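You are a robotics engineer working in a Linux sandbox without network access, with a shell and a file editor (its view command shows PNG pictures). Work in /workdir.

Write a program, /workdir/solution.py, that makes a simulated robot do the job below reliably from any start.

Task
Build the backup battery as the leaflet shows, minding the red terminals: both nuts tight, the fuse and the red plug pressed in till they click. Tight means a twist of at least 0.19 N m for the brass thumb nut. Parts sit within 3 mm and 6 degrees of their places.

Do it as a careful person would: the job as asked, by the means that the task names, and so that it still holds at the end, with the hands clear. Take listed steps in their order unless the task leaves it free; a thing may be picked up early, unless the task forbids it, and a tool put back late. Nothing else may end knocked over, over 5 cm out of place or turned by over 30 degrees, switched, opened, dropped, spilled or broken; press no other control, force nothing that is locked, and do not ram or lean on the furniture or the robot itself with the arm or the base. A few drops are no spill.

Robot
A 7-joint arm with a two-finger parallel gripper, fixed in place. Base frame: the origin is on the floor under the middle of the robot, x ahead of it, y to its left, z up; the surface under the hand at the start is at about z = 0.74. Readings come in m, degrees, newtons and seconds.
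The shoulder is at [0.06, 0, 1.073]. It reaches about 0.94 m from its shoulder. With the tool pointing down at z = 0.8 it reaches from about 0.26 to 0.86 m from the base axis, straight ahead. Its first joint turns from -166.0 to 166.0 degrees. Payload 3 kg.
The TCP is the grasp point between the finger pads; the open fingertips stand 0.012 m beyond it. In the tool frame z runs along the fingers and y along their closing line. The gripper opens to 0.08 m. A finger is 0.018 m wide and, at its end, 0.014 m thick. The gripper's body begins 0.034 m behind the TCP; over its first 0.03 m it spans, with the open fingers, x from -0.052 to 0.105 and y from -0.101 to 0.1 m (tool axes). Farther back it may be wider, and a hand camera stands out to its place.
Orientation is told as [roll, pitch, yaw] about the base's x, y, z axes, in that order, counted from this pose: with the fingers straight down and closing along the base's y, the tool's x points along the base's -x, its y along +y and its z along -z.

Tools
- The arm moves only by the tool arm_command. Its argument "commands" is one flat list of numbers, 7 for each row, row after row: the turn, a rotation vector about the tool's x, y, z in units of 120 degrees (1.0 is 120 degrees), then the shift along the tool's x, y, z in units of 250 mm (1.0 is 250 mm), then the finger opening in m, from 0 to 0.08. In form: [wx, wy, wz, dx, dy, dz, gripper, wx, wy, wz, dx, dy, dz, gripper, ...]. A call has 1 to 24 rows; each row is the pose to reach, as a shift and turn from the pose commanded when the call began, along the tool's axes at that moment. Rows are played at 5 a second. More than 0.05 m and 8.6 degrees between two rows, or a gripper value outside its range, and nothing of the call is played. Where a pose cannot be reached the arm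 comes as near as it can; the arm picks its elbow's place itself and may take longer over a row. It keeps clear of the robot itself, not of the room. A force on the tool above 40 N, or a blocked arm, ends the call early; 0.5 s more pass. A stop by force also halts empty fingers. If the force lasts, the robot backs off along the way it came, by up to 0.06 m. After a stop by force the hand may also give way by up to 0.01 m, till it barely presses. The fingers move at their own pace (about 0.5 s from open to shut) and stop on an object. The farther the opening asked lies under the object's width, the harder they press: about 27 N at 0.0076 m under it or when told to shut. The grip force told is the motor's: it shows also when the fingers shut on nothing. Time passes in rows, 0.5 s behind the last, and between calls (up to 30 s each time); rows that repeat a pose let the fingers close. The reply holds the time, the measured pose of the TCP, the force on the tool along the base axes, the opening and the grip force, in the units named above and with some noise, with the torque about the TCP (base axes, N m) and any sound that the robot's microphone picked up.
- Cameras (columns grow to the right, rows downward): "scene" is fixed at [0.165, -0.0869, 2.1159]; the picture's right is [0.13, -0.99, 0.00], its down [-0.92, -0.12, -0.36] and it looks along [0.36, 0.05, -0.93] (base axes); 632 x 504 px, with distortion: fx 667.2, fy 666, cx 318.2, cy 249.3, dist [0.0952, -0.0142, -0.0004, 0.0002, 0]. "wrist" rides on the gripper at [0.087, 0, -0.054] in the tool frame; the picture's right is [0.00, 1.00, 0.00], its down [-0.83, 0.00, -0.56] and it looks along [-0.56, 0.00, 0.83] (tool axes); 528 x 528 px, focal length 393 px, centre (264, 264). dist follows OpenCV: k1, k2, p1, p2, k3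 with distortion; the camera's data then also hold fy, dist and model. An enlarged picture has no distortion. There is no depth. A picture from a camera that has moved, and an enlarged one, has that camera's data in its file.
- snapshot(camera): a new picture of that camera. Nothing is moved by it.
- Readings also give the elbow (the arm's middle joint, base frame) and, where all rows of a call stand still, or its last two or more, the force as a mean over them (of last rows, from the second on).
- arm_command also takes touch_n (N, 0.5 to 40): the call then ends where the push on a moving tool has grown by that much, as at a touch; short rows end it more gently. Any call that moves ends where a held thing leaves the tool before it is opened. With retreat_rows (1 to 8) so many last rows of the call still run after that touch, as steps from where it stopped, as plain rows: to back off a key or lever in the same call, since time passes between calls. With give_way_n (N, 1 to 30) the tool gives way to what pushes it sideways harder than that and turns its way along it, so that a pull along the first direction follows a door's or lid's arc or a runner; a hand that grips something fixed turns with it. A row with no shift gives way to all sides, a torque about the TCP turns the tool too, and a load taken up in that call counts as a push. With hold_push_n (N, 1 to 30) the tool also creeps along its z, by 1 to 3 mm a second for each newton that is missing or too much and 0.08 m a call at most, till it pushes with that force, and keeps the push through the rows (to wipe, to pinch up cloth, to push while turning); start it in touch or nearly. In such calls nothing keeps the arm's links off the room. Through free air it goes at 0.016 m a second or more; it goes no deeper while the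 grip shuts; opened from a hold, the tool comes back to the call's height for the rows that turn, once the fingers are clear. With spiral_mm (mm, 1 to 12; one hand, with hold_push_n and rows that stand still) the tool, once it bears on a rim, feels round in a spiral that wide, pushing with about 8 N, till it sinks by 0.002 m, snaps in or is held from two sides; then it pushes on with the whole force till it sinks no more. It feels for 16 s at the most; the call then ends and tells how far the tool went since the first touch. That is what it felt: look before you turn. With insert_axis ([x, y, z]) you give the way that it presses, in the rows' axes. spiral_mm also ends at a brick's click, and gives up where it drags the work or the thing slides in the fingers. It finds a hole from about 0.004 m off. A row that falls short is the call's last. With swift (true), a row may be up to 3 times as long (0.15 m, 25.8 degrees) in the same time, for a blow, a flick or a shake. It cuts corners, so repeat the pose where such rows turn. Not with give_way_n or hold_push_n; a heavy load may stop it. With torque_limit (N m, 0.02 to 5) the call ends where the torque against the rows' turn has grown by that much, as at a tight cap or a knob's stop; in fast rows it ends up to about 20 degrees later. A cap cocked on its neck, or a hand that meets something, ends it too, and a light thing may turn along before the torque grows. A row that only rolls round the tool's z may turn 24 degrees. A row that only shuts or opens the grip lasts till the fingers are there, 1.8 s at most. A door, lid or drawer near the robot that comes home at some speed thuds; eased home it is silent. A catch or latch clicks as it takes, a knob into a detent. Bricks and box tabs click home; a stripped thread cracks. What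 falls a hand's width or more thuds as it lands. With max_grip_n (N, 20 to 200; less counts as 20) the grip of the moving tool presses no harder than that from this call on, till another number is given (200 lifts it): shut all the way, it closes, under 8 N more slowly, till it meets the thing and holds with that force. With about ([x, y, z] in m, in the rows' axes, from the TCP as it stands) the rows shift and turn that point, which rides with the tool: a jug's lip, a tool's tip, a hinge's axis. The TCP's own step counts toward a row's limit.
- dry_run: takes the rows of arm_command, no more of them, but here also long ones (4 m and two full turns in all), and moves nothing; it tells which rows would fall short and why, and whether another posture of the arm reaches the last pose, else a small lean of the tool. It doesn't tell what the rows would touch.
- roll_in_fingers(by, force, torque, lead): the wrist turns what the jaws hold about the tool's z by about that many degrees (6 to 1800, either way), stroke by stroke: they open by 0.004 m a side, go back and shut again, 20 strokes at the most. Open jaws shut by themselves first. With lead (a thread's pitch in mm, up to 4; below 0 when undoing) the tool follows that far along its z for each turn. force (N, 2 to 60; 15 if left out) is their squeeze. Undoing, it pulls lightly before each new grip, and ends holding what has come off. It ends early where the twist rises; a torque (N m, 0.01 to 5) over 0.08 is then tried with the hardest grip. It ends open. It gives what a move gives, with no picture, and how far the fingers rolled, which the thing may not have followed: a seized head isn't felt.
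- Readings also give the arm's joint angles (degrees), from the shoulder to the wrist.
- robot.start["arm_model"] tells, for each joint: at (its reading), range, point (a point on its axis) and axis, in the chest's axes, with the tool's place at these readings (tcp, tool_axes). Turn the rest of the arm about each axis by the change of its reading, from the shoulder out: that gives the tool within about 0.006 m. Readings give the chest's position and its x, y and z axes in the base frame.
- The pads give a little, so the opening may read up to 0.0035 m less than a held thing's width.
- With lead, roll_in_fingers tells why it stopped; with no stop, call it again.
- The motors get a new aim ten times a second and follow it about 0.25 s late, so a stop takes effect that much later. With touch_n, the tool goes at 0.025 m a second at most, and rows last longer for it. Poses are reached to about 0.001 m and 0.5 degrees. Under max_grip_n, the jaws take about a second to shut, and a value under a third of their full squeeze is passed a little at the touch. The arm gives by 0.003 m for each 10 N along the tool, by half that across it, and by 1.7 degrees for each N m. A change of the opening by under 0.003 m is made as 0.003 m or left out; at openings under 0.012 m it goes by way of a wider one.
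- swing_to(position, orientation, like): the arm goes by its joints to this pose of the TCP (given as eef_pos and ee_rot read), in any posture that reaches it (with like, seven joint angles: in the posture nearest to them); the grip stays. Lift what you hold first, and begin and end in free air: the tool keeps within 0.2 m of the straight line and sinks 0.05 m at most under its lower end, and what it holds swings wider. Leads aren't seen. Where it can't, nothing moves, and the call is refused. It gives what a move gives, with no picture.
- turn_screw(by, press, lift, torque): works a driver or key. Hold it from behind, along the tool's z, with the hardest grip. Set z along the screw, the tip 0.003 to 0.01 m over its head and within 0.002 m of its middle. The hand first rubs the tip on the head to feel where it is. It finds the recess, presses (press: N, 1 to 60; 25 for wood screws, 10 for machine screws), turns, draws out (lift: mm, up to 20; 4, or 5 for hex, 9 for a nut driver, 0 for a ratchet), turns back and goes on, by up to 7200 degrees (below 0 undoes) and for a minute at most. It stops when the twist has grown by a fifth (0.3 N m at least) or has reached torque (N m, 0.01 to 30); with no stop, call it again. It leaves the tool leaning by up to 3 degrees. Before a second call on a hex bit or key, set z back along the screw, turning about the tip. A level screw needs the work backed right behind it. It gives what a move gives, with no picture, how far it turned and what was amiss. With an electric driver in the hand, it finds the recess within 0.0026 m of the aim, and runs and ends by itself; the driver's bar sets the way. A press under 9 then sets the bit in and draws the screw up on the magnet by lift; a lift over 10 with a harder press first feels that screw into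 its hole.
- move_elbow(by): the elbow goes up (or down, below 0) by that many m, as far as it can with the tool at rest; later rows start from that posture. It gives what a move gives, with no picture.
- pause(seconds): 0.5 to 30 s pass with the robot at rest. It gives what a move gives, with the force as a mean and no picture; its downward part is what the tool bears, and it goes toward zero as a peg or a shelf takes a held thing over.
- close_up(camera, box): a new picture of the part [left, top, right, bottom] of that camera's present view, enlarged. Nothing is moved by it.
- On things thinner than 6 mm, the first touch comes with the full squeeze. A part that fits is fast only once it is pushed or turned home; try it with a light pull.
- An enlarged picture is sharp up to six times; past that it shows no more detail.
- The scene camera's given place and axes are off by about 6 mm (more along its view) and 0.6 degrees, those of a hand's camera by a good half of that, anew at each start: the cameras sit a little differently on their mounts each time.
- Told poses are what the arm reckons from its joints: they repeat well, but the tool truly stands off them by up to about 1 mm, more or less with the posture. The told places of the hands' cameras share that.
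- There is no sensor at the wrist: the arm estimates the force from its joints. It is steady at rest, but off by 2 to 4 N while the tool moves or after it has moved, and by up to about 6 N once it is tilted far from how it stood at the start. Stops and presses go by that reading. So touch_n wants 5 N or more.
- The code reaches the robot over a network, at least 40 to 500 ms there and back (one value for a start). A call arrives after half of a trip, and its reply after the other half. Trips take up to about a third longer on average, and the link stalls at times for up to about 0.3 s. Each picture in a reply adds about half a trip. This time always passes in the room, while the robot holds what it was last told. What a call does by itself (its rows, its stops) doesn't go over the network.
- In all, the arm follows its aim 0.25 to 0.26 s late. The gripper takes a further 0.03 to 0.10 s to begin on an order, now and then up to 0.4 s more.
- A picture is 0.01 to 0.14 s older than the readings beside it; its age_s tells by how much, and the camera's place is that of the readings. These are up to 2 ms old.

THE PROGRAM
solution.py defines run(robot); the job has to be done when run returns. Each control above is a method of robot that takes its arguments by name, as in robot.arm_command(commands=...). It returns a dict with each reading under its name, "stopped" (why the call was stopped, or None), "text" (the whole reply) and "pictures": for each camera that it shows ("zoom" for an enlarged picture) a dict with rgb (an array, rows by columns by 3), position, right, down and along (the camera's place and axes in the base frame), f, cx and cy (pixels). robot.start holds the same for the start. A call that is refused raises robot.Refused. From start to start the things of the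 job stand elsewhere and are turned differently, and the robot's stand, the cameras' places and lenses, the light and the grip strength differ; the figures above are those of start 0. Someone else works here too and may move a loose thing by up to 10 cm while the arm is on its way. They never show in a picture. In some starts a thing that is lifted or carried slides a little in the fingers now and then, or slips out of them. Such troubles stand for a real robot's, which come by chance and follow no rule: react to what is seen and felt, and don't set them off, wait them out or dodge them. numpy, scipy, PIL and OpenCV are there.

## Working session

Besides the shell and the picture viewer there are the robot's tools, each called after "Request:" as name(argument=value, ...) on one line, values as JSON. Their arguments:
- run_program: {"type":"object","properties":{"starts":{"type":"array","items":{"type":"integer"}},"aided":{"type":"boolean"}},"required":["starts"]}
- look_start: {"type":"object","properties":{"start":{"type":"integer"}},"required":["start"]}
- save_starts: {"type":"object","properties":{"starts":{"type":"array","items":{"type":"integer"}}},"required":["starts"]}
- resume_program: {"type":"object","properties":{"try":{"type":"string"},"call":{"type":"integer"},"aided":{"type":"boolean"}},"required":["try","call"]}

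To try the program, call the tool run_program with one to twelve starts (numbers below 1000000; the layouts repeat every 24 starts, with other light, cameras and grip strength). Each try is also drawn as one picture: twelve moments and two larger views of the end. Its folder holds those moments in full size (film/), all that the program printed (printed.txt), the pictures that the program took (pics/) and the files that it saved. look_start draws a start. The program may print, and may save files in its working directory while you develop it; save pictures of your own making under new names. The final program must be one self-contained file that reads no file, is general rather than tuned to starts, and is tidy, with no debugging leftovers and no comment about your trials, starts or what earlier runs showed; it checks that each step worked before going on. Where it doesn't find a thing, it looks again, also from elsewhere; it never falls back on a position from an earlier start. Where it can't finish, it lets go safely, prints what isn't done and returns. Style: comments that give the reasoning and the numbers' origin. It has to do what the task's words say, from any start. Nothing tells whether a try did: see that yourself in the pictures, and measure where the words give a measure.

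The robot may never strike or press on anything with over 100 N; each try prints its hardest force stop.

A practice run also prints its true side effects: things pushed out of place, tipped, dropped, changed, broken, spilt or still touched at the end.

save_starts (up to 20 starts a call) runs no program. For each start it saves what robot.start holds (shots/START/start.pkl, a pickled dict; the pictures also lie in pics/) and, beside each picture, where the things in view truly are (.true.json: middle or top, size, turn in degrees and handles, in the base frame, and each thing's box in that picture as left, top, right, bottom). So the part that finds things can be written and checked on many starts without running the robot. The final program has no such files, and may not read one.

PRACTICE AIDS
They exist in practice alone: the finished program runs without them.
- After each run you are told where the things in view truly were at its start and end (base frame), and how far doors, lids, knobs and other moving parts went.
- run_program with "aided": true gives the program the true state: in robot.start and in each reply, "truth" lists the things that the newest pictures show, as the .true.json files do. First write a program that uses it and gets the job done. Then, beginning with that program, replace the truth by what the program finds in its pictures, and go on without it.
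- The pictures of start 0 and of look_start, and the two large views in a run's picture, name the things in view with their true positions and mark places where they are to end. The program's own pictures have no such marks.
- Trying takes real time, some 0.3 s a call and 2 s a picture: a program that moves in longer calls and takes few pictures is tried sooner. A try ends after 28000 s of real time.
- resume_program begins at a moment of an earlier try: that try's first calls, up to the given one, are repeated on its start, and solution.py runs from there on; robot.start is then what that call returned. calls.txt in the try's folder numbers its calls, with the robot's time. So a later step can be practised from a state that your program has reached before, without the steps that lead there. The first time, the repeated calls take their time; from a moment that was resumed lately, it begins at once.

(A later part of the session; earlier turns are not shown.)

```bash
cd /workdir
grep -E "CHAOS|PRINT|found|SLIDE|slid|CLEARING|plan |replan|!" runs/033_start51/log.txt | grep -vE "touch|plan (cell|the (left|middle|right|rear)) .*seat cost" | cut -c1-210 | head -70
```

```text
[ 132  176.8] CHAOS drop cell from [0.47 0.42 0.98]
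[ 144  195.3]   found [0.39 0.33 0.75] [0.89 0.73] lift 0.0 tilt 90
[ 144  195.3] PRINT cell 2: the cell slipped out of the fingers
[ 157  211.0]    ! arm_command stopped in row 2: the held thing left the tool; the commanded pose is now the measured one F [-1.9, 0.2, 0.2] g 0.0412 None []
[ 177  236.0] plan cell 4 at [0.39 0.33 0.75] w 56.0 tcp [-7.12  0.   81.17] lean 36>54 table [0.26 0.45 0.74] tilt 0>0 cost 0.5 4.5s
[ 193  259.0]    REFUSED swing_to it found no way there; nothing moved {'position': [0.2712016660146227, 0.44472866414345597, 0.950452988818329], 'orientation': [0.540713063788937, -54.32403197295447, 134.55803
[ 253  337.6] replan False seat
[ 405  517.1] CHAOS drop link from [0.54 0.17 0.84]
[ 406  517.1]    ! arm_command None F [-1.1, -0.2, 0.2] g 0.0342 thud ['heard: thud']
[ 418  533.5]   found [0.5  0.17 0.75] [0.85 0.63] lift -0.0 tilt 90
[ 418  533.5] PRINT the left front link: the link slipped out of the fingers
[ 418  533.5] plan the left front link at [0.48 0.32 0.75] w 14.0 tcp [-0.58  0.   18.74] lean 12>12 table [0.26 0.45 0.74] tilt 0>0 cost 0.0 9.6s
[ 434  559.0] CHAOS drop link from [0.53 0.37 0.94]
[ 435  559.0]    ! arm_command None F [-0.6, -1.1, -0.8] g 0.034 thud ['heard: thud']
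[ 446  575.8]   found [0.66 0.23 0.76] [0.8  0.62] lift -0.7 tilt 13
[ 446  575.8] PRINT the left front link: the link slipped out of the fingers
[ 483  616.0] plan the right front link at [0.5  0.17 0.75] w 14.0 tcp [ 0.   9.8 16. ] lean 0>0 table [0.26 0.45 0.75] tilt 90>90 cost 0.9 7.3s
[ 509  657.1] plan the right front link at [0.27 0.45 0.75] w 14.0 tcp [ 0.   11.15 20.27] lean 54>36 table [0.27 0.45 0.74] tilt 0>0 cost 1.4 6.4s
[ 523  679.0]    ! arm_command stopped in row 3: the held thing left the tool; the commanded pose is now the measured one F [-2.3, 0.0, 0.2] g 0.0 None []
[ 534  694.4]   found [0.28 0.45 0.75] [0.8  0.68] lift 0.0 tilt 90
[ 534  694.4] PRINT the right front link: the link slipped out of the fingers
[ 534  694.4] plan the right front link at [0.28 0.45 0.75] w 14.0 tcp [ -0.   -11.15  20.27] lean 54>36 table [0.27 0.45 0.74] tilt 0>0 cost 1.4 6.1s
[ 593  773.6] plan the lid at [0.81 0.28 0.78] w 12.0 tcp [ 0.   0.  33.8] lean 2>0 seat cost 0.0 0.3s
[ 644  840.3] CHAOS drop nut from [0.69 0.15 0.94]
[ 645  840.3]    ! arm_command None F [-2.8, 0.1, 1.1] g 0.0448 thud ['heard: thud']
[ 656  857.0]   found [0.69 0.15 0.75] [0.65 0.69] lift -0.0 tilt 0
[ 656  857.0] PRINT the left nut: the nut slipped out of the fingers
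[ 689  891.8]    ! arm_command stopped in row 1: the force on the tool changed by as much as was asked; the commanded pose now lies on the ro F [-1.1, -0.7, 1.2] g 0.0242 None []
[ 786 1055.3]    ! arm_command stopped in row 6: the torque grew by the amount asked; the commanded pose is now the measured one F [-0.4, 0.3, 2.5] g 0.0238 None []
[ 792 1064.0]    ! arm_command stopped in row 2: the torque grew by the amount asked; the commanded pose is now the measured one F [-1.8, 2.2, 0.3] g 0.0244 None []
[ 803 1077.8]    ! arm_command stopped in row 2: the torque grew by the amount asked; the commanded pose is now the measured one F [1.8, 1.6, 2.5] g 0.0244 None []
[ 810 1085.2]    ! arm_command stopped in row 2: the torque grew by the amount asked; the commanded pose is now the measured one F [0.0, 0.8, 3.1] g 0.0244 None []
[ 815 1090.4] plan the right nut NONE 0.5s
[ 825 1103.5]   found [0.74 0.54 0.75] [0.73 0.81] lift -1.0 tilt 2
[ 825 1103.5] plan the right nut NONE 0.5s
[ 825 1103.5] CLEARING ()
[ 825 1103.5] SLIDE [-56.52 -41.3    0.  ] tcp [  0.    0.  162.6] lean 0
[ 840 1129.7]   slid [-47.32 -41.59   0.  ]
[ 845 1139.0] PRINT the right nut: the nut lies otherwise than it seemed
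[ 862 1157.8] CHAOS drop nut from [0.66 0.49 0.94]
[ 863 1157.8]    ! arm_command None F [-2.9, 1.6, -0.7] g 0.0448 thud ['heard: thud']
[ 874 1173.7]   found [0.68 0.5  0.75] [0.71 0.74] lift -0.0 tilt 0
[ 874 1173.7] PRINT the right nut: the nut slipped out of the fingers
[ 888 1190.4]    ! arm_command stopped in row 3: the held thing left the tool; the commanded pose is now the measured one F [-2.4, 0.5, 1.5] g 0.0 None []
[ 899 1205.3]   found [0.68 0.5  0.75] [0.71 0.72] lift -0.0 tilt 0
[ 899 1205.3] PRINT the right nut: the nut slipped out of the fingers
[ 928 1240.0]   found [0.42 0.41 0.75] [0.73 0.48] lift -1.0 tilt 74
[ 928 1240.0] PRINT the right nut: a fuse lies 0.213 m from where it was
[ 928 1240.0] replan False seat
[ 941 1266.2]   found [0.54 0.38 0.82] [0.78 0.53] lift -0.0 tilt 0
[ 941 1266.2] PRINT the right nut: the battery isn't where it was
[ 941 1266.2] replan False seat
[1051 1438.4]    ! arm_command stopped in row 5: the torque grew by the amount asked; the commanded pose is now the measured one F [-2.8, 1.3, 3.4] g 0.0238 None []
[1057 1446.2]    ! arm_command stopped in row 3: the torque grew by the amount asked; the commanded pose is now the measured one F [-1.4, 1.2, 0.8] g 0.0238 None []
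[1063 1454.5]    ! arm_command stopped in row 2: the torque grew by the amount asked; the commanded pose is now the measured one F [-1.8, -0.1, 1.2] g 0.0244 None []
[1069 1462.4]    ! arm_command stopped in row 2: the torque grew by the amount asked; the commanded pose is now the measured one F [-0.2, 1.1, 0.5] g 0.0244 None []
[1074 1467.7] SLIDE [47.32 41.59 -0.  ] tcp [  0.    0.  162.6] lean 0
[1086 1484.3]    ! arm_command stopped in row 4: the force on the tool changed by as much as was asked; the commanded pose now lies on the ro F [-7.6, -3.4, 4.9] g 0.0486 None []
[1090 1491.4] PRINT the battery: the battery met something while it was slid
[1090 1491.4] SLIDE [21.54 21.25 -0.  ] tcp [  0.    0.  162.6] lean 0
[1096 1496.7]    ! arm_command stopped in row 4: the force on the tool changed by as much as was asked; the commanded pose now lies on the ro F [-1.4, 1.3, 0.8] g 0.0622 None []
[1097 1499.8] PRINT the battery: the fingers met something on the way to the frame
[1097 1499.8] SLIDE [30.77 30.35 -0.  ] tcp [  0.    0.  162.6] lean 0
[1103 1504.4]    ! arm_command stopped in row 4: the force on the tool changed by as much as was asked; the commanded pose now lies on the ro F [-1.8, 1.9, 1.1] g 0.0622 None []
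[1104 1507.5] PRINT the battery: the fingers met something on the way to the frame
[1104 1507.5] SLIDE [21.54 21.25 -0.  ] tcp [  0.    0.  162.6] lean 0
[1110 1512.2]    ! arm_command stopped in row 4: the force on the tool changed by as much as was asked; the commanded pose now lies on the ro F [-3.3, 1.9, 2.9] g 0.0622 None []
[1111 1515.4] PRINT the battery: the fingers met something on the way to the frame
[1111 1515.4] plan the fuse at [0.42 0.41 0.75] w 32.0 tcp [ 6.3   4.85 19.22] lean 30>24 table [0.73 0.22 0.77] tilt 90>90 cost 9.7 13.7s
[1126 1547.6]   found [0.51 0.37 0.76] [0.49 0.41] lift -0.1 tilt 19
```

```bash
cd /workdir && awk -F'[][ ]+' '$2>=1070 && $2<=1150' runs/033_start51/log.txt | cut -c1-220 | head -60; sed -n '/^\[ 825/,/^\[ 845/p' runs/033_start51/log.txt | cut -c1-200; ls runs/033_start51/v0[89][0-9][0-9]_* runs/033_start51/v1[01]* | tr '\n' ' ' | sed 's/runs.033_start51.//g'
```

```text
[1074 1467.7]   battery 0.67 [-0.    2.55  0.18]mm [ 0.23  0.02 -1.57]deg
[1074 1467.7]   sits [ 0.73 -0.06  0.81]mm [-0.24 -0.08 -1.39]deg
[1074 1467.7] VERIFY the right nut True 0.80 0.89
[1074 1467.7] SLIDE [47.32 41.59 -0.  ] tcp [  0.    0.  162.6] lean 0
[1079 1476.8]   battery 0.56 [ 1.09 -0.07 -0.96]mm [ 0.07 -0.   -0.09]deg
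[1086 1484.3]    ! arm_command stopped in row 4: the force on the tool changed by as much as was asked; the commanded pose now lies on the ro F [-7.6, -3.4, 4.9] g 0.0486 None []
[1090 1491.4]   battery 0.12 [0.24 0.01 1.37]mm [ 0.01 -0.17 -0.  ]deg
[1090 1491.4] PRINT the battery: the battery met something while it was slid
[1090 1491.4] SLIDE [21.54 21.25 -0.  ] tcp [  0.    0.  162.6] lean 0
[1093 1494.1]   battery 0.12 [-0. -0.  0.]mm [0. 0. 0.]deg
[1096 1496.7]    ! arm_command stopped in row 4: the force on the tool changed by as much as was asked; the commanded pose now lies on the ro F [-1.4, 1.3, 0.8] g 0.0622 None []
[1097 1499.8] PRINT the battery: the fingers met something on the way to the frame
[1097 1499.8] SLIDE [30.77 30.35 -0.  ] tcp [  0.    0.  162.6] lean 0
[1100 1501.8]   battery 0.11 [-0. -0.  0.]mm [-0. -0. -0.]deg
[1103 1504.4]    ! arm_command stopped in row 4: the force on the tool changed by as much as was asked; the commanded pose now lies on the ro F [-1.8, 1.9, 1.1] g 0.0622 None []
[1104 1507.5] PRINT the battery: the fingers met something on the way to the frame
[1104 1507.5] SLIDE [21.54 21.25 -0.  ] tcp [  0.    0.  162.6] lean 0
[1107 1509.6]   battery 0.11 [0. 0. 0.]mm [-0.  0. -0.]deg
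[1110 1512.2]    ! arm_command stopped in row 4: the force on the tool changed by as much as was asked; the commanded pose now lies on the ro F [-3.3, 1.9, 2.9] g 0.0622 None []
[1111 1515.4] PRINT the battery: the fingers met something on the way to the frame
[1111 1515.4] checkpoint 13 real 1653
[1111 1515.4] plan the fuse at [0.42 0.41 0.75] w 32.0 tcp [ 6.3   4.85 19.22] lean 30>24 table [0.73 0.22 0.77] tilt 90>90 cost 9.7 13.7s
[1116 1534.3]   recover fuse [0.42 0.41 0.75] shows (np.float64(-0.7691841345358789), np.float64(2.333008151153203))
[1126 1547.6]   found [0.51 0.37 0.76] [0.49 0.41] lift -0.1 tilt 19
[1126 1547.6] PRINT the fuse: the fuse isn't where it was
[1126 1547.6] plan the fuse NONE 1.2s
[1126 1547.6]   recover fuse [0.51 0.37 0.76] shows (np.float64(-0.7691841345358789), np.float64(2.333008151153203))
[1135 1560.4]   found [0.52 0.35 0.76] [0.46 0.43] lift 5.7 tilt 20
[1135 1560.4] plan the fuse at [0.52 0.35 0.76] w 29.0 tcp [-1.83  0.   30.61] lean 32>12 seat cost 0.8 0.5s
[1138 1569.1]    ! arm_command stopped in row 4: the force on the tool passed its limit at 63 N (the readings are from after the stop); the c F [-3.6, 0.7, -1.6] g 0.0502 None []
[1138 1570.4] PRINT the fuse: stopped on the way: stopped in row 4: the force on the tool passed its limit at 63 N (the readings are from after the stop); the commanded pose is now the measured one
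[1138 1570.4] plan the fuse at [0.52 0.35 0.76] w 29.0 tcp [-1.83  0.   30.61] lean 32>12 seat cost 0.8 0.5s
[1140 1572.2]    ! arm_command stopped in row 2: the force on the tool passed its limit at 67 N (the readings are from after the stop); the c F [-1.0, 1.2, -0.4] g 0.0502 None []
[1140 1573.2] PRINT the fuse: stopped on the way: stopped in row 2: the force on the tool passed its limit at 67 N (the readings are from after the stop); the commanded pose is now the measured one
[1140 1573.2] plan the fuse at [0.52 0.35 0.76] w 29.0 tcp [-1.83  0.   30.61] lean 32>12 seat cost 0.8 0.6s
[1142 1575.5]    ! arm_command stopped in row 2: the force on the tool passed its limit at 47 N (the readings are from after the stop); the c F [-3.7, -0.7, 3.6] g 0.05 None []
[1142 1576.5] PRINT the fuse: stopped on the way: stopped in row 2: the force on the tool passed its limit at 47 N (the readings are from after the stop); the commanded pose is now the measured one
[1142 1576.5] plan the fuse at [0.52 0.35 0.76] w 29.0 tcp [-1.83  0.   30.61] lean 32>12 seat cost 0.8 4.3s
[1144 1582.0]    ! arm_command stopped in row 2: the force on the tool passed its limit at 55 N (the readings are from after the stop); the c F [-6.4, -1.0, 6.3] g 0.0502 None []
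[1144 1583.1] PRINT the fuse: stopped on the way: stopped in row 2: the force on the tool passed its limit at 55 N (the readings are from after the stop); the commanded pose is now the measured one
[1144 1583.1] plan the fuse at [0.52 0.35 0.76] w 29.0 tcp [-1.83  0.   30.61] lean 32>12 seat cost 0.8 4.5s
[1146 1588.7]    ! arm_command stopped in row 2: the force on the tool passed its limit at 49 N (the readings are from after the stop); the c F [-4.4, -3.0, 6.7] g 0.0496 None []
[1146 1589.8] PRINT the fuse: stopped on the way: stopped in row 2: the force on the tool passed its limit at 49 N (the readings are from after the stop); the commanded pose is now the measured one
[1146 1589.8] plan the fuse at [0.52 0.35 0.76] w 29.0 tcp [-1.83  0.   30.61] lean 32>12 seat cost 0.8 4.3s
[1148 1595.3]    ! arm_command stopped in row 2: the force on the tool passed its limit at 74 N (the readings are from after the stop); the c F [-3.5, 2.8, 1.5] g 0.0502 None []
[1148 1596.3] PRINT the fuse: stopped on the way: stopped in row 2: the force on the tool passed its limit at 74 N (the readings are from after the stop); the commanded pose is now the measured one
[1148 1596.3] plan the fuse at [0.52 0.35 0.76] w 29.0 tcp [-1.83  0.   30.61] lean 32>12 seat cost 0.8 4.5s
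[1150 1602.5]    ! arm_command stopped in row 2: the force on the tool passed its limit at 71 N (the readings are from after the stop); the c F [-2.3, 3.0, 0.1] g 0.0502 None []
[1150 1603.5] PRINT the fuse: stopped on the way: stopped in row 2: the force on the tool passed its limit at 71 N (the readings are from after the stop); the commanded pose is now the measured one
[1150 1603.5] plan the fuse at [0.52 0.35 0.76] w 29.0 tcp [-1.83  0.   30.61] lean 32>12 seat cost 0.8 4.7s
[ 825 1103.5]   found [0.74 0.54 0.75] [0.73 0.81] lift -1.0 tilt 2
[ 825 1103.5] plan the right nut NONE 0.5s
[ 825 1103.5] checkpoint clear825 real 1137
[ 825 1103.5] CLEARING ()
[ 825 1103.5] plan the right nut at [0.74 0.54 0.75] w 25.0 tcp [ 3.11 -3.11 17.62] lean 28>30 seat cost 0.6 0.3s
[ 825 1103.5] SLIDE [-56.52 -41.3    0.  ] tcp [  0.    0.  162.6] lean 0
[ 829 1114.0]   battery 0.63 [-0.13  0.97  2.67]mm [0.05 0.15 0.61]deg
[ 840 1129.7]   battery 0.05 [-0.01 -0.02  0.05]mm [-0.02  0.01  0.  ]deg
[ 840 1129.7]   slid [-47.32 -41.59   0.  ]
[ 840 1129.7] plan the right nut at [0.74 0.54 0.75] w 25.0 tcp [ 3.11 -3.11 17.62] lean 28>30 seat cost 0.6 0.3s
[ 845 1139.0]   inspect [0.79 0.76] [-0.2   0.06  0.64]mm [  1.35   1.96 -22.04]deg lift -0.0 tilt 0
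v0815_bat.jpg v0815_lost.jpg v0815_ver.jpg v0825_found.jpg v0829_bat.jpg v0840_bat.jpg v0845_insp.jpg v0851_insp.jpg v0861_load.jpg v0865_lost.jpg v0874_found.jpg v0879_insp.jpg v0889_lost.jpg v0899_found.jpg v0904_insp.jpg v0914_load.jpg v0919_lost.jpg v0928_found.jpg v0932_bat.jpg v0932_lost.jpg v0941_found.jpg v0945_bat.jpg v0948_bat.jpg v0959_load.jpg v0964_bat.jpg v0964_ver.jpg v0969_bat.jpg v1074_bat.jpg v1074_ver.jpg v1079_bat.jpg v1090_bat.jpg v1093_bat.jpg v1100_bat.jpg v1107_bat.jpg v1116_lost.jpg v1126_found.jpg v1126_lost.jpg v1135_found.jpg v1177_bat.jpg v1184_bat.jpg v1191_bat.jpg v1199_bat.jpg 
```

```bash
cd /workdir && cat > exp/m.py <<'EOF'
import sys,cv2,numpy as np,glob
run=sys.argv[1];ims=[]
for n in sys.argv[2:]:
    f=sorted(glob.glob(f'/workdir/runs/{run}/v*{n}*.jpg'))[0] if '/' not in n else f'/workdir/runs/{run}/{n}'
    im=cv2.imread(f);h=400;im=cv2.resize(im,(im.shape[1]*h//im.shape[0],h),interpolation=cv2.INTER_AREA)
    for k in range(0,im.shape[1]-100,h if im.shape[1]%h==0 else 10**6):
        t=cv2.resize(im[:,k:k+h] if im.shape[1]%h==0 else im,(h,h)).copy();cv2.putText(t,f.split('/')[-1][:-4],(4,16),0,.55,(0,0,255),2);ims.append(t)
while len(ims)%3 and len(ims)>3: ims.append(np.zeros_like(ims[0]))
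cv2.imwrite('/workdir/tmp/m.png',np.vstack([np.hstack(ims[k:k+3]) for k in range(0,len(ims),3)]))
EOF
python3 exp/m.py 033_start51 0829_bat 0840_bat 0919_lost 0928_found 1090_bat
```

```text
(no output)
```

View /workdir/tmp/m.png

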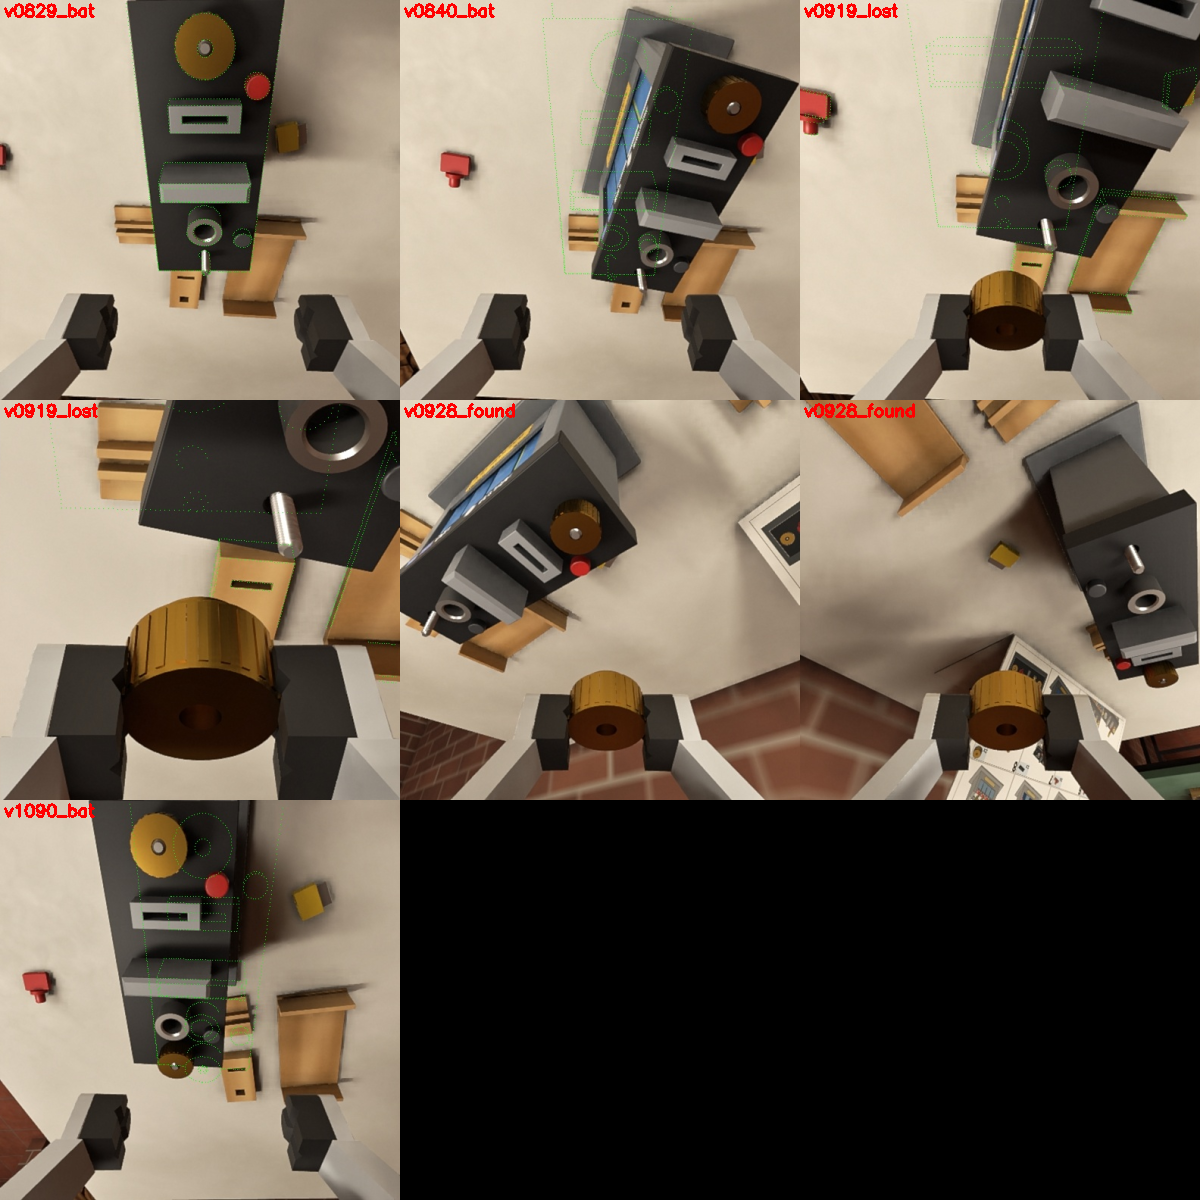

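```bash
cd /workdir
f(){ grep -E "CHAOS|PRINT|found|SLIDE|slid|CLEARING|plan |replan|inspect|load|!|VERIFY.*False" runs/033_start$1/log.txt | grep -vE "as much as was asked|torque grew|heard: thud.\]" | awk -F'[][ ]+' -v a=$2 -v b=$3 '$2>=a && $2<=b' | sed 's/; the commanded pose is now the measured one//' | cut -c1-175; }; echo == 52; f 52 105 330 | head -50; echo == 55; f 55 255 440 | head -40
```

```text
== 52
[ 120  174.1] plan cell 2 at [0.32 0.53 0.79] w 56.0 tcp [-1.21  0.   81.67] lean 12>12 seat cost 0.2 0.5s
[ 124  181.9]    ! arm_command None F [1.1, -1.5, -1.3] g 0.07 None ['out of reach, approached as far as the arm can: row 6 (row 6: joint 1 at its end (1 is at the shoulder); 
[ 124  184.5] PRINT cell 2: the arm fell short
[ 124  184.5] plan cell 2 at [0.32 0.53 0.79] w 56.0 tcp [-1.21  0.   81.67] lean 12>12 seat cost 0.2 0.7s
[ 130  193.3]   inspect [0.62 0.46] [ 0.09 -1.15 -0.  ]mm [ 0.    0.   -0.12]deg lift -0.0 tilt 0
[ 140  206.1]   load 0.59 [-0.7  -0.27 -1.15]mm [0.15 0.42 0.03]deg g 0.056 34.1
[ 152  227.9]   found [0.21 0.42 0.75] [0.86 0.6 ] lift 0.0 tilt 90
[ 152  227.9] PRINT cell 2: the cell slipped out of the fingers
[ 152  227.9] plan cell 2 at [0.22 0.57 0.79] w 56.0 tcp [-1.21  0.   81.67] lean 12>12 seat cost 0.2 0.3s
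[ 157  236.5]   inspect [0.73 0.45] [ 0.   -1.39 -0.  ]mm [0.   0.   0.09]deg lift -0.0 tilt 0
[ 167  248.9]   load 0.65 [-0.88 -0.13 -1.31]mm [0.16 0.27 0.09]deg g 0.056 34.1
[ 168  251.1] CHAOS drop cell from [0.23 0.57 0.98]
[ 169  251.1]    ! arm_command None F [1.9, -2.2, -0.2] g 0.0759 thud, thud ['heard: thud, thud']
[ 180  269.4]   found [0.46 0.67 0.76] [0.78 0.5 ] lift 0.2 tilt 95
[ 180  269.4] PRINT cell 2: the cell slipped out of the fingers
[ 180  269.4] plan cell 2 at [0.21 0.42 0.75] w 56.0 tcp [ 5.67  0.   77.21] lean 12>78 table [0.2  0.48 0.74] tilt 0>0 cost 0.2 3.1s
[ 185  277.9]   inspect [0.81 0.49] [-0.   -0.52 -0.4 ]mm [0.21 0.   0.  ]deg lift -0.0 tilt 90
[ 195  290.4]   load 0.41 [-0.81  0.14 -0.66]mm [-0.58 -0.15  0.29]deg g 0.056 34.1
[ 196  292.6] CHAOS drop cell from [0.24 0.43 0.94]
[ 208  311.1]   found [0.24 0.42 0.75] [0.92 0.69] lift -0.0 tilt 90
[ 208  311.1] PRINT cell 2: the cell slipped out of the fingers
[ 208  311.1] plan cell 2 at [0.24 0.42 0.75] w 56.0 tcp [ 5.67  0.   77.21] lean 12>78 table [0.2  0.48 0.74] tilt 0>0 cost 0.2 3.2s
[ 213  323.5]   inspect [0.84 0.6 ] [-0.   -0.04 -0.1 ]mm [-0.06  0.    0.  ]deg lift -0.0 tilt 90
[ 223  336.0]   load 0.37 [-0.77  0.49 -1.36]mm [-0.75  0.1  -0.  ]deg g 0.056 33.6
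[ 228  342.4]   load 0.61 [ 0.77 -0.48 -0.89]mm [ 0.12 -0.02 -0.06]deg g 0.056 34.1
[ 234  351.3] plan cell 2 at [0.2  0.48 0.79] w 56.0 tcp [-0.61  0.   81.77] lean 6>6 seat cost 0.2 0.4s
[ 239  357.2]   inspect [0.73 0.7 ] [ 0.74 -0.95  0.24]mm [-0.02 -0.1  -0.13]deg lift -0.0 tilt 0
[ 248  367.9]    ! arm_command stopped in row 3: the held thing left the tool F [0.9, -0.2, -0.1] g 0.0 None []
[ 258  383.2]   found [0.19 0.4  0.77] [0.8 0.7] lift -0.0 tilt 90
[ 258  383.2] PRINT cell 2: the cell slipped out of the fingers
[ 258  383.2] plan cell 2 at [0.19 0.4  0.77] w 27.0 tcp [-0.   -2.66 76.87] lean 18>72 table [0.2  0.48 0.74] tilt 0>0 cost 1.0 3.1s
[ 263  395.0]   inspect [0.71 0.41] [-0.43  0.    0.74]mm [-0.   -0.45  0.  ]deg lift -0.0 tilt 90
[ 273  407.6]   load 0.39 [ 0.64  1.41 -1.02]mm [-0.25  0.37  0.15]deg g 0.0269 33.6
[ 279  418.0]   load 0.56 [-0.41 -0.49 -1.07]mm [-0.12 -0.55 -0.06]deg g 0.0269 34.0
[ 285  426.7] plan cell 2 at [0.2  0.48 0.79] w 56.0 tcp [-0.61  0.   81.77] lean 6>6 seat cost 0.2 0.4s
[ 291  436.4]   inspect [0.7  0.54] [-1.36 -1.05  0.04]mm [ 0.17 -0.   -0.02]deg lift -0.0 tilt 0
[ 301  448.6]   load 0.55 [-0.37  0.05 -1.31]mm [0.32 0.28 0.02]deg g 0.056 33.7
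[ 306  458.4]   load 0.72 [ 0.64 -0.14  0.71]mm [-0.13 -0.03  0.15]deg g 0.056 34.4
[ 309  465.3]   load 0.74 [ 0.54 -0.27 -0.24]mm [-0.02 -0.22 -0.03]deg g 0.056 34.5
[ 319  475.7] plan cell 4 NONE 0.4s
[ 328  488.2]   found [0.46 0.67 0.76] [0.9  0.69] lift 0.5 tilt 95
[ 328  488.2] plan cell 4 NONE 1.3s
[ 328  488.2] CLEARING ()
[ 328  488.2] PRINT cell 4: no grip on a cell will do
[ 328  488.2] plan cell 4 NONE 0.4s
== 55
[ 260  451.7]   load 0.82 [-0.79 -0.81  0.42]mm [-0.    0.32 -0.02]deg g 0.016 35.9
[ 265  460.4]   load 0.80 [ 0.58  1.44 -0.35]mm [ 0.07 -0.15  0.05]deg g 0.016 36.4
[ 268  466.6]   load 0.82 [ 0.07  0.07 -0.32]mm [-0.08  0.09 -0.16]deg g 0.016 35.9
[ 278  481.6] plan the middle divider at [0.71 0.24 0.8 ] w 16.0 tcp [ 0.29  0.   92.78] lean 6>6 seat cost 0.0 1.4s
[ 283  492.6]   inspect [0.99 0.59] [-0.26  0.14  0.06]mm [ 0.1   1.5  -0.33]deg lift 6.0 tilt 2
[ 293  509.0]   load 0.82 [-0.27 -0.02  0.3 ]mm [-0.01  0.31 -0.07]deg g 0.016 35.7
[ 293  509.0] CHAOS drop divider from [0.73 0.24 0.89]
[ 305  534.3]   found [0.77 0.2  0.75] [0.98 0.64] lift 0.2 tilt 100
[ 305  534.3] PRINT the middle divider: the divider slipped out of the fingers
[ 305  534.3] plan the middle divider at [0.7 0.2 0.8] w 16.0 tcp [ 0.29  0.   92.78] lean 6>6 seat cost 0.0 1.5s
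[ 310  544.4]   inspect [0.88 0.46] [-2.69 -0.2   0.37]mm [0.15 3.04 0.41]deg lift 6.2 tilt 3
[ 320  560.8]   load 0.81 [-0.56 -0.14 -0.61]mm [ 0.13  0.23 -0.05]deg g 0.016 36.3
[ 320  560.8] CHAOS drop divider from [0.69 0.21 0.89]
[ 332  581.0]   found [0.67 0.13 0.75] [0.99 0.66] lift -0.5 tilt 85
[ 332  581.0] PRINT the middle divider: the divider slipped out of the fingers
[ 332  581.0] plan the middle divider at [0.67 0.13 0.75] w 55.0 tcp [11.1  0.  62. ] lean 5>0 table [ 0.61 -0.22  0.76] tilt 90>90 cost 2.8 2.3s
[ 337  594.5]   inspect [0.99 0.63] [ 0.14  0.1  -0.21]mm [ 0.05  0.4  -0.07]deg lift -0.4 tilt 84
[ 347  610.5]   load 0.68 [ 0.83  0.23 -0.17]mm [ 0.   -0.22 -0.1 ]deg g 0.0538 35.6
[ 351  619.5]   load 0.69 [-0.19  0.61  0.13]mm [-0.   -0.24 -0.12]deg g 0.0538 35.9
[ 357  630.1] plan the middle divider at [ 0.61 -0.27  0.76] w 55.0 tcp [ 1.87  0.   64.08] lean 48>42 seat cost 2.0 2.3s
[ 363  639.1]   inspect [1.   0.82] [ 0.04 -0.65  0.19]mm [-0.01  0.16  0.12]deg lift 16.0 tilt 90
[ 374  655.4]   load 0.77 [-11.01  -0.58   0.09]mm [-0.44  1.07 -0.58]deg g 0.0538 35.5
[ 374  655.4] replan False table [ 0.61 -0.22  0.76]
[ 377  659.2]   load 0.84 [0.85 0.23 0.54]mm [-0.14 -1.35 -0.23]deg g 0.0538 35.8
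[ 383  670.5] plan the middle divider at [ 0.61 -0.27  0.76] w 55.0 tcp [ 1.87  0.   64.08] lean 48>42 seat cost 2.0 1.9s
[ 387  675.3]   inspect [1.   0.78] [-0.41  0.11 -0.48]mm [ 0.25 -0.01 -0.  ]deg lift 16.0 tilt 90
[ 398  691.5]   load 0.77 [-12.16  -0.33  -0.39]mm [-0.48  1.2  -0.74]deg g 0.0538 36.0
[ 398  691.5] replan False table [ 0.61 -0.22  0.76]
[ 401  695.4]   load 0.82 [0.93 0.03 0.13]mm [-0.02 -1.16 -0.36]deg g 0.0538 36.1
[ 407  706.6] plan the middle divider at [ 0.61 -0.27  0.76] w 55.0 tcp [ 5.89  0.   68.54] lean 48>42 seat cost 2.4 3.1s
[ 411  711.7]   inspect [1.   0.79] [-0.05 -0.35 -0.68]mm [ 0.08 -0.22  0.02]deg lift 16.0 tilt 90
[ 422  728.0]   load 0.76 [-6.94  0.1  -0.3 ]mm [-0.17  0.86 -0.69]deg g 0.0538 36.1
[ 426  737.9]   load 0.78 [ 0.26 -0.79 -0.28]mm [ 0.06 -0.42  0.44]deg g 0.0538 36.1
[ 428  742.9]   load 0.76 [0.19 0.37 0.05]mm [ 0.11  0.1  -0.33]deg g 0.0538 36.2
[ 438  755.4] plan the right divider NONE 0.1s
```

```bash
cd /workdir && f(){ grep -E "CHAOS|PRINT|found|SLIDE|slid|CLEARING|plan |replan|inspect|load|!|VERIFY.*False|SITS" runs/033_start$1/log.txt | grep -vE "as much as was asked|torque grew|heard: thud.\]" | awk -F'[][ ]+' -v a=$2 -v b=$3 '$2>=a && $2<=b' | sed 's/; the commanded pose is now the measured one//' | cut -c1-150; }; echo == 58; f 58 640 880 | grep -v "load" | head -48; echo == 59; f 59 420 830 | grep -vE "load|inspect" | head -36
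```

```text
== 58
[ 642  883.8]    REFUSED swing_to it found no way there; nothing moved {'position': [0.3234029191304964, 0.39720535779448496, 0.9506052406348847], 'or
[ 651  899.9] plan the left front link at [0.34 0.4  0.75] w 14.0 tcp [-0.   -1.83 26.61] lean 12>12 seat cost 1.0 0.6s
[ 657  907.6]   inspect [0.82 0.74] [ 0.38  1.18 -0.41]mm [ 0.26 -0.15 -0.82]deg lift -0.0 tilt 0
[ 691  947.1] plan the right front link NONE 0.8s
[ 700  961.6]   found [0.67 0.6  0.75] [0.8  0.67] lift -0.0 tilt 0
[ 700  961.6] plan the right front link NONE 0.8s
[ 700  961.6] CLEARING ()
[ 700  961.6] plan the right front link at [0.67 0.6  0.75] w 14.0 tcp [ 0.    3.58 26.04] lean 24>24 seat cost 1.0 0.3s
[ 700  961.6] SLIDE [-11.35 -33.11   0.  ] tcp [-71.41   0.   107.29] lean 35
[ 715  987.6]   slid [-11.82 -27.83   0.  ]
[ 715  987.6] plan the right front link NONE 0.9s
[ 725 1001.1]   found [0.67 0.6  0.75] [0.82 0.66] lift -0.0 tilt 0
[ 725 1001.1] plan the right front link NONE 0.9s
[ 725 1001.1] CLEARING ()
[ 725 1001.1] plan the right front link at [0.67 0.6  0.75] w 16.0 tcp [ 9.11  8.89 18.7 ] lean 15>15 table [0.26 0.45 0.74] tilt 0>0 cost 8.8 16.1s
[ 725 1001.1] SLIDE [-32.91  11.92   0.  ] tcp [-71.41   0.   107.29] lean 35
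[ 740 1042.1]   slid [-36.05 -21.16   0.  ]
[ 740 1042.1] plan the right front link at [0.67 0.6  0.75] w 18.000000000000004 tcp [11.75  5.1  18.7 ] lean 15>15 table [0.2  0.48 0.74] tilt 0>0 co
[ 746 1065.4]   inspect [0.86 0.65] [-0.37 -0.35  0.  ]mm [-0.   -0.    0.55]deg lift -0.0 tilt 0
[ 757 1081.5] CHAOS drop link from [0.61 0.54 0.95]
[ 769 1097.9]   found [0.64 0.53 0.75] [0.84 0.66] lift -0.0 tilt 127
[ 769 1097.9] PRINT the right front link: the link slipped out of the fingers
[ 769 1097.9] plan the right front link at [0.64 0.53 0.75] w 22.0 tcp [-8.41 -6.83 -6.63] lean 0>51 table [0.19 0.49 0.76] tilt 90>90 cost 9.0 15.6s
[ 774 1121.2]   inspect [0.87 0.66] [ 0.26 -0.09 -0.35]mm [ 0.37 -0.    0.28]deg lift -0.0 tilt 127
[ 784 1135.6] PRINT the right front link: the grip on the link failed
[ 784 1135.6] plan the right front link at [0.64 0.53 0.75] w 22.0 tcp [-8.41 -6.83 -6.63] lean 0>51 table [0.19 0.49 0.76] tilt 90>90 cost 9.0 15.8s
[ 798 1166.9]   found [0.62 0.53 0.75] [0.78 0.68] lift -0.0 tilt 127
[ 798 1166.9] PRINT the right front link: the link isn't where it was
[ 798 1166.9] plan the right front link at [0.62 0.53 0.75] w 22.0 tcp [-8.41 -6.83 -6.63] lean 0>64 table [0.2  0.47 0.76] tilt 138>90 cost 9.0 15.4s
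[ 803 1189.2]   inspect [0.82 0.64] [-0.09 -0.66  0.13]mm [-0.32 -0.   -0.24]deg lift -0.0 tilt 127
[ 813 1203.5] PRINT the right front link: the grip on the link failed
[ 813 1203.5] plan the right front link at [0.62 0.53 0.75] w 22.0 tcp [-8.41 -6.83 -6.63] lean 0>64 table [0.2  0.47 0.76] tilt 138>90 cost 9.0 15.4s
[ 817 1221.1]   inspect [0.88 0.69] [-8.13 10.85 10.94]mm [9.69 0.   7.2 ]deg lift -0.0 tilt 127
[ 827 1234.5] PRINT the right front link: the grip on the link failed
[ 827 1234.5] plan the right front link at [0.61 0.52 0.75] w 22.0 tcp [-8.41 -6.83 -6.63] lean 0>64 table [0.2  0.47 0.76] tilt 138>90 cost 9.0 15.4s
[ 831 1252.2]   inspect [0.66 0.54] [-11.65   9.22  14.74]mm [-19.45  -3.19  -2.84]deg lift -1.0 tilt 122
[ 835 1257.1] PRINT the right front link: the link seems to have been moved
[ 835 1257.1] plan the right front link at [0.58 0.52 0.75] w 16.0 tcp [-14.41   2.13  -0.09] lean 15>44 table [0.21 0.48 0.76] tilt 90>90 cost 8.1 15
[ 841 1277.4]   inspect [0.86 0.23] [-19.08 -11.03 -13.1 ]mm [ -7.57  44.9  -55.8 ]deg lift 15.0 tilt 164
[ 841 1277.4] PRINT the right front link: the link lies otherwise than it seemed
[ 841 1277.4] plan the right front link at [0.6  0.54 0.77] w 14.0 tcp [-0.   0.   7.2] lean 16>0 table [0.2  0.48 0.77] tilt 180>180 cost 0.6 20.5s
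[ 847 1304.1]   inspect [0.79 0.3 ] [ 2.15 18.78 26.61]mm [  70.1  -138.63   27.62]deg lift 5.9 tilt 13
[ 847 1304.1] PRINT the right front link: the link lies otherwise than it seemed
[ 847 1304.1] plan the right front link at [0.6  0.53 0.76] w 14.0 tcp [-0.   -1.83 26.61] lean 20>12 seat cost 1.0 0.5s
[ 853 1310.8]   inspect [0.87 0.41] [-1.77  2.09 10.78]mm [  3.8  121.76  -5.27]deg lift -0.0 tilt 135
[ 853 1310.8] PRINT the right front link: the link lies otherwise than it seemed
[ 853 1310.8] plan the right front link at [0.59 0.53 0.75] w 26.000000000000004 tcp [-0.67 -5.37 -4.82] lean 0>59 table [0.2  0.47 0.76] tilt 138>90 
[ 859 1332.2]   inspect [0.93 0.7 ] [2.63 0.84 0.26]mm [ 1.94 -8.4   1.68]deg lift 0.0 tilt 127
== 59
[ 431  539.2] VERIFY the middle divider False 0.27 1.00
[ 440  551.2]   found [0.63 0.01 0.84] [0.57 0.47] lift 46.6 tilt 6
[ 440  551.2] PRINT the middle divider: it doesn't sit right
[ 440  551.2] plan the middle divider at [0.63 0.01 0.84] w 16.0 tcp [-0.29  0.   92.78] lean 3>6 seat cost 0.0 1.0s
[ 454  571.1]   found [0.64 0.01 0.79] [0.06 0.12] lift -0.4 tilt 14
[ 454  571.1] PRINT the middle divider: the divider isn't where it was
[ 454  571.1] plan the middle divider NONE 1.1s
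[ 454  571.1] plan the middle divider at [0.67 0.12 0.75] w 56.0 tcp [-11.    -0.01  41.46] lean 15>11 table [ 0.61 -0.22  0.76] tilt 90>90 cost 8.0 1
[ 479  618.3] plan the middle divider NONE 0.6s
[ 479  618.3] plan the middle divider at [ 0.61 -0.27  0.76] w 55.0 tcp [-1.65  0.   64.27] lean 54>36 seat cost 2.0 1.7s
[ 502  653.4] PRINT the middle divider: it won't go in
[ 502  653.4] replan True table [ 0.61 -0.22  0.76]
[ 513  670.5] plan the middle divider NONE 0.7s
[ 513  670.5] plan the middle divider at [ 0.62 -0.27  0.76] w 55.0 tcp [-1.87  0.   64.08] lean 48>42 seat cost 2.0 1.9s
[ 528  686.7] replan False table [ 0.61 -0.22  0.76]
[ 537  697.1] plan the middle divider NONE 0.7s
[ 537  697.1] plan the middle divider at [ 0.61 -0.27  0.76] w 55.0 tcp [-1.87  0.   64.08] lean 48>42 seat cost 2.0 1.9s
[ 552  713.3] replan False table [ 0.61 -0.22  0.76]
[ 561  723.6] plan the middle divider NONE 0.7s
[ 561  723.6] plan the middle divider at [ 0.62 -0.27  0.76] w 55.0 tcp [-1.87  0.   64.08] lean 48>42 seat cost 2.0 1.8s
[ 576  739.7] replan False table [ 0.61 -0.22  0.76]
[ 585  749.9] plan the middle divider NONE 0.7s
[ 585  749.9] plan the middle divider at [ 0.62 -0.27  0.76] w 55.0 tcp [-1.87  0.   64.08] lean 48>42 seat cost 2.0 1.8s
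[ 600  766.0] replan False table [ 0.61 -0.22  0.76]
[ 609  776.3] plan the middle divider NONE 0.7s
[ 609  776.3] plan the middle divider at [ 0.61 -0.27  0.76] w 55.0 tcp [-1.87  0.   64.08] lean 48>42 seat cost 2.0 1.7s
[ 624  792.1] replan False table [ 0.61 -0.22  0.76]
[ 633  802.1] plan the middle divider NONE 1.0s
[ 633  802.1] plan the middle divider at [ 0.61 -0.27  0.76] w 55.0 tcp [-1.87  0.   64.08] lean 48>42 seat cost 2.0 2.2s
[ 648  818.2] replan False table [ 0.61 -0.22  0.76]
[ 657  828.5] plan the middle divider NONE 0.8s
[ 657  828.5] plan the middle divider at [ 0.61 -0.27  0.76] w 55.0 tcp [-1.87  0.   64.08] lean 48>42 seat cost 2.0 1.9s
[ 672  844.6] replan False table [ 0.61 -0.22  0.76]
[ 681  855.1] plan the middle divider NONE 0.8s
[ 681  855.1] plan the middle divider at [ 0.61 -0.27  0.76] w 55.0 tcp [-1.87  0.   64.08] lean 48>42 seat cost 2.0 1.7s
[ 696  871.4] replan False table [ 0.61 -0.22  0.76]
```

```bash
cd /workdir
python3 exp/m.py 033_start52 0328_found && cp tmp/m.png tmp/m1.png; python3 exp/m.py 033_start55 0305_found && cp tmp/m.png tmp/m2.png;  python3 exp/m.py 033_start55 0374_load && cp tmp/m.png tmp/m3.png; python3 exp/m.py 033_start58 0774_insp && cp tmp/m.png tmp/m4.png; python3 exp/m.py 033_start59 0431_ver && cp tmp/m.png tmp/m5.png
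python3 - <<'EOF'
import cv2,numpy as np
t=[]
for k in range(1,6):
    im=cv2.imread(f'/workdir/tmp/m{k}.png');t+=[im[:,i:i+400] for i in range(0,im.shape[1],400)]
t=(t+[t[0]*0]*3)[:9];cv2.imwrite('/workdir/tmp/m.png',np.vstack([np.hstack(t[k:k+3]) for k in (0,3,6)]))
EOF
f(){ grep -E "CHAOS|PRINT|found|SLIDE|slid|CLEARING|plan |replan|inspect|load|!|VERIFY|SITS|nut 0" runs/033_start$1/log.txt | grep -vE "as much as was asked|torque grew|heard: thud.\]" | awk -F'[][ ]+' -v a=$2 -v b=$3 '$2>=a && $2<=b' | sed 's/; the commanded pose is now the measured one//' | cut -c1-150; }; echo == 49; f 49 835 1100 | head -40;  echo == 59; f 59 395 432
```

```text
== 49
[ 838 1158.9]   load 0.60 [-0.18  0.43  0.66]mm [ 0.15  0.72 -0.35]deg g 0.0239 31.0
[ 841 1162.1]   load 0.57 [0.13 0.21 0.07]mm [0.35 0.78 0.11]deg g 0.0239 30.5
[ 852 1171.8]   load 0.58 [ 0.62 -0.41  0.91]mm [ 0.59 -0.09 -0.28]deg g 0.0239 31.5
[ 857 1176.5] VERIFY the right nut True 0.61 0.72
[ 863 1184.4]    nut 0.60 [68.37  0.11 -0.9 ]
[ 867 1191.0]    nut 0.45 [67.09  0.41  0.67]
[ 888 1222.1]    nut 0.49 [69.36  0.71  0.92]
[ 909 1251.7]    nut 0.50 [69.77  0.97  0.47]
[ 930 1281.2]    nut 0.54 [69.47  0.85  0.25]
[ 951 1310.1]    nut 0.53 [69.49  0.93  0.2 ]
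[ 967 1333.3]    ! arm_command stopped in row 1: the force on the tool passed its limit at 40 N (the readings are from after the stop); the c F [0.3, 
[ 972 1340.6]    nut 0.53 [69.18  0.76  0.1 ]
[ 993 1370.5]    nut 0.54 [69.57  0.77 -0.22]
[1014 1400.3]    nut 0.51 [69.44  0.68 -0.1 ]
[1033 1428.0] PRINT the right nut: the nut doesn't get tight
[1042 1436.2]    nut 0.54 [69.27  0.97 -2.4 ]
[1046 1442.3]    nut 0.54 [68.07  0.44 -0.52]
[1067 1472.3]    nut 0.56 [69.05  1.45 -0.84]
[1088 1502.8]    nut 0.56 [69.73  0.86 -0.57]
== 59
[ 400  502.7]   load 0.77 [10.24  0.04  0.04]mm [-0.26 -0.75 -0.16]deg g 0.0538 31.9
[ 404  511.2]   load 0.72 [-0.81  0.2  -0.97]mm [-0.08  0.3   0.41]deg g 0.0538 31.8
[ 407  515.4]   load 0.76 [ 0.1   0.11 -0.17]mm [ 0.01 -0.02 -0.23]deg g 0.0538 32.0
[ 431  539.2] VERIFY the middle divider False 0.27 1.00
```

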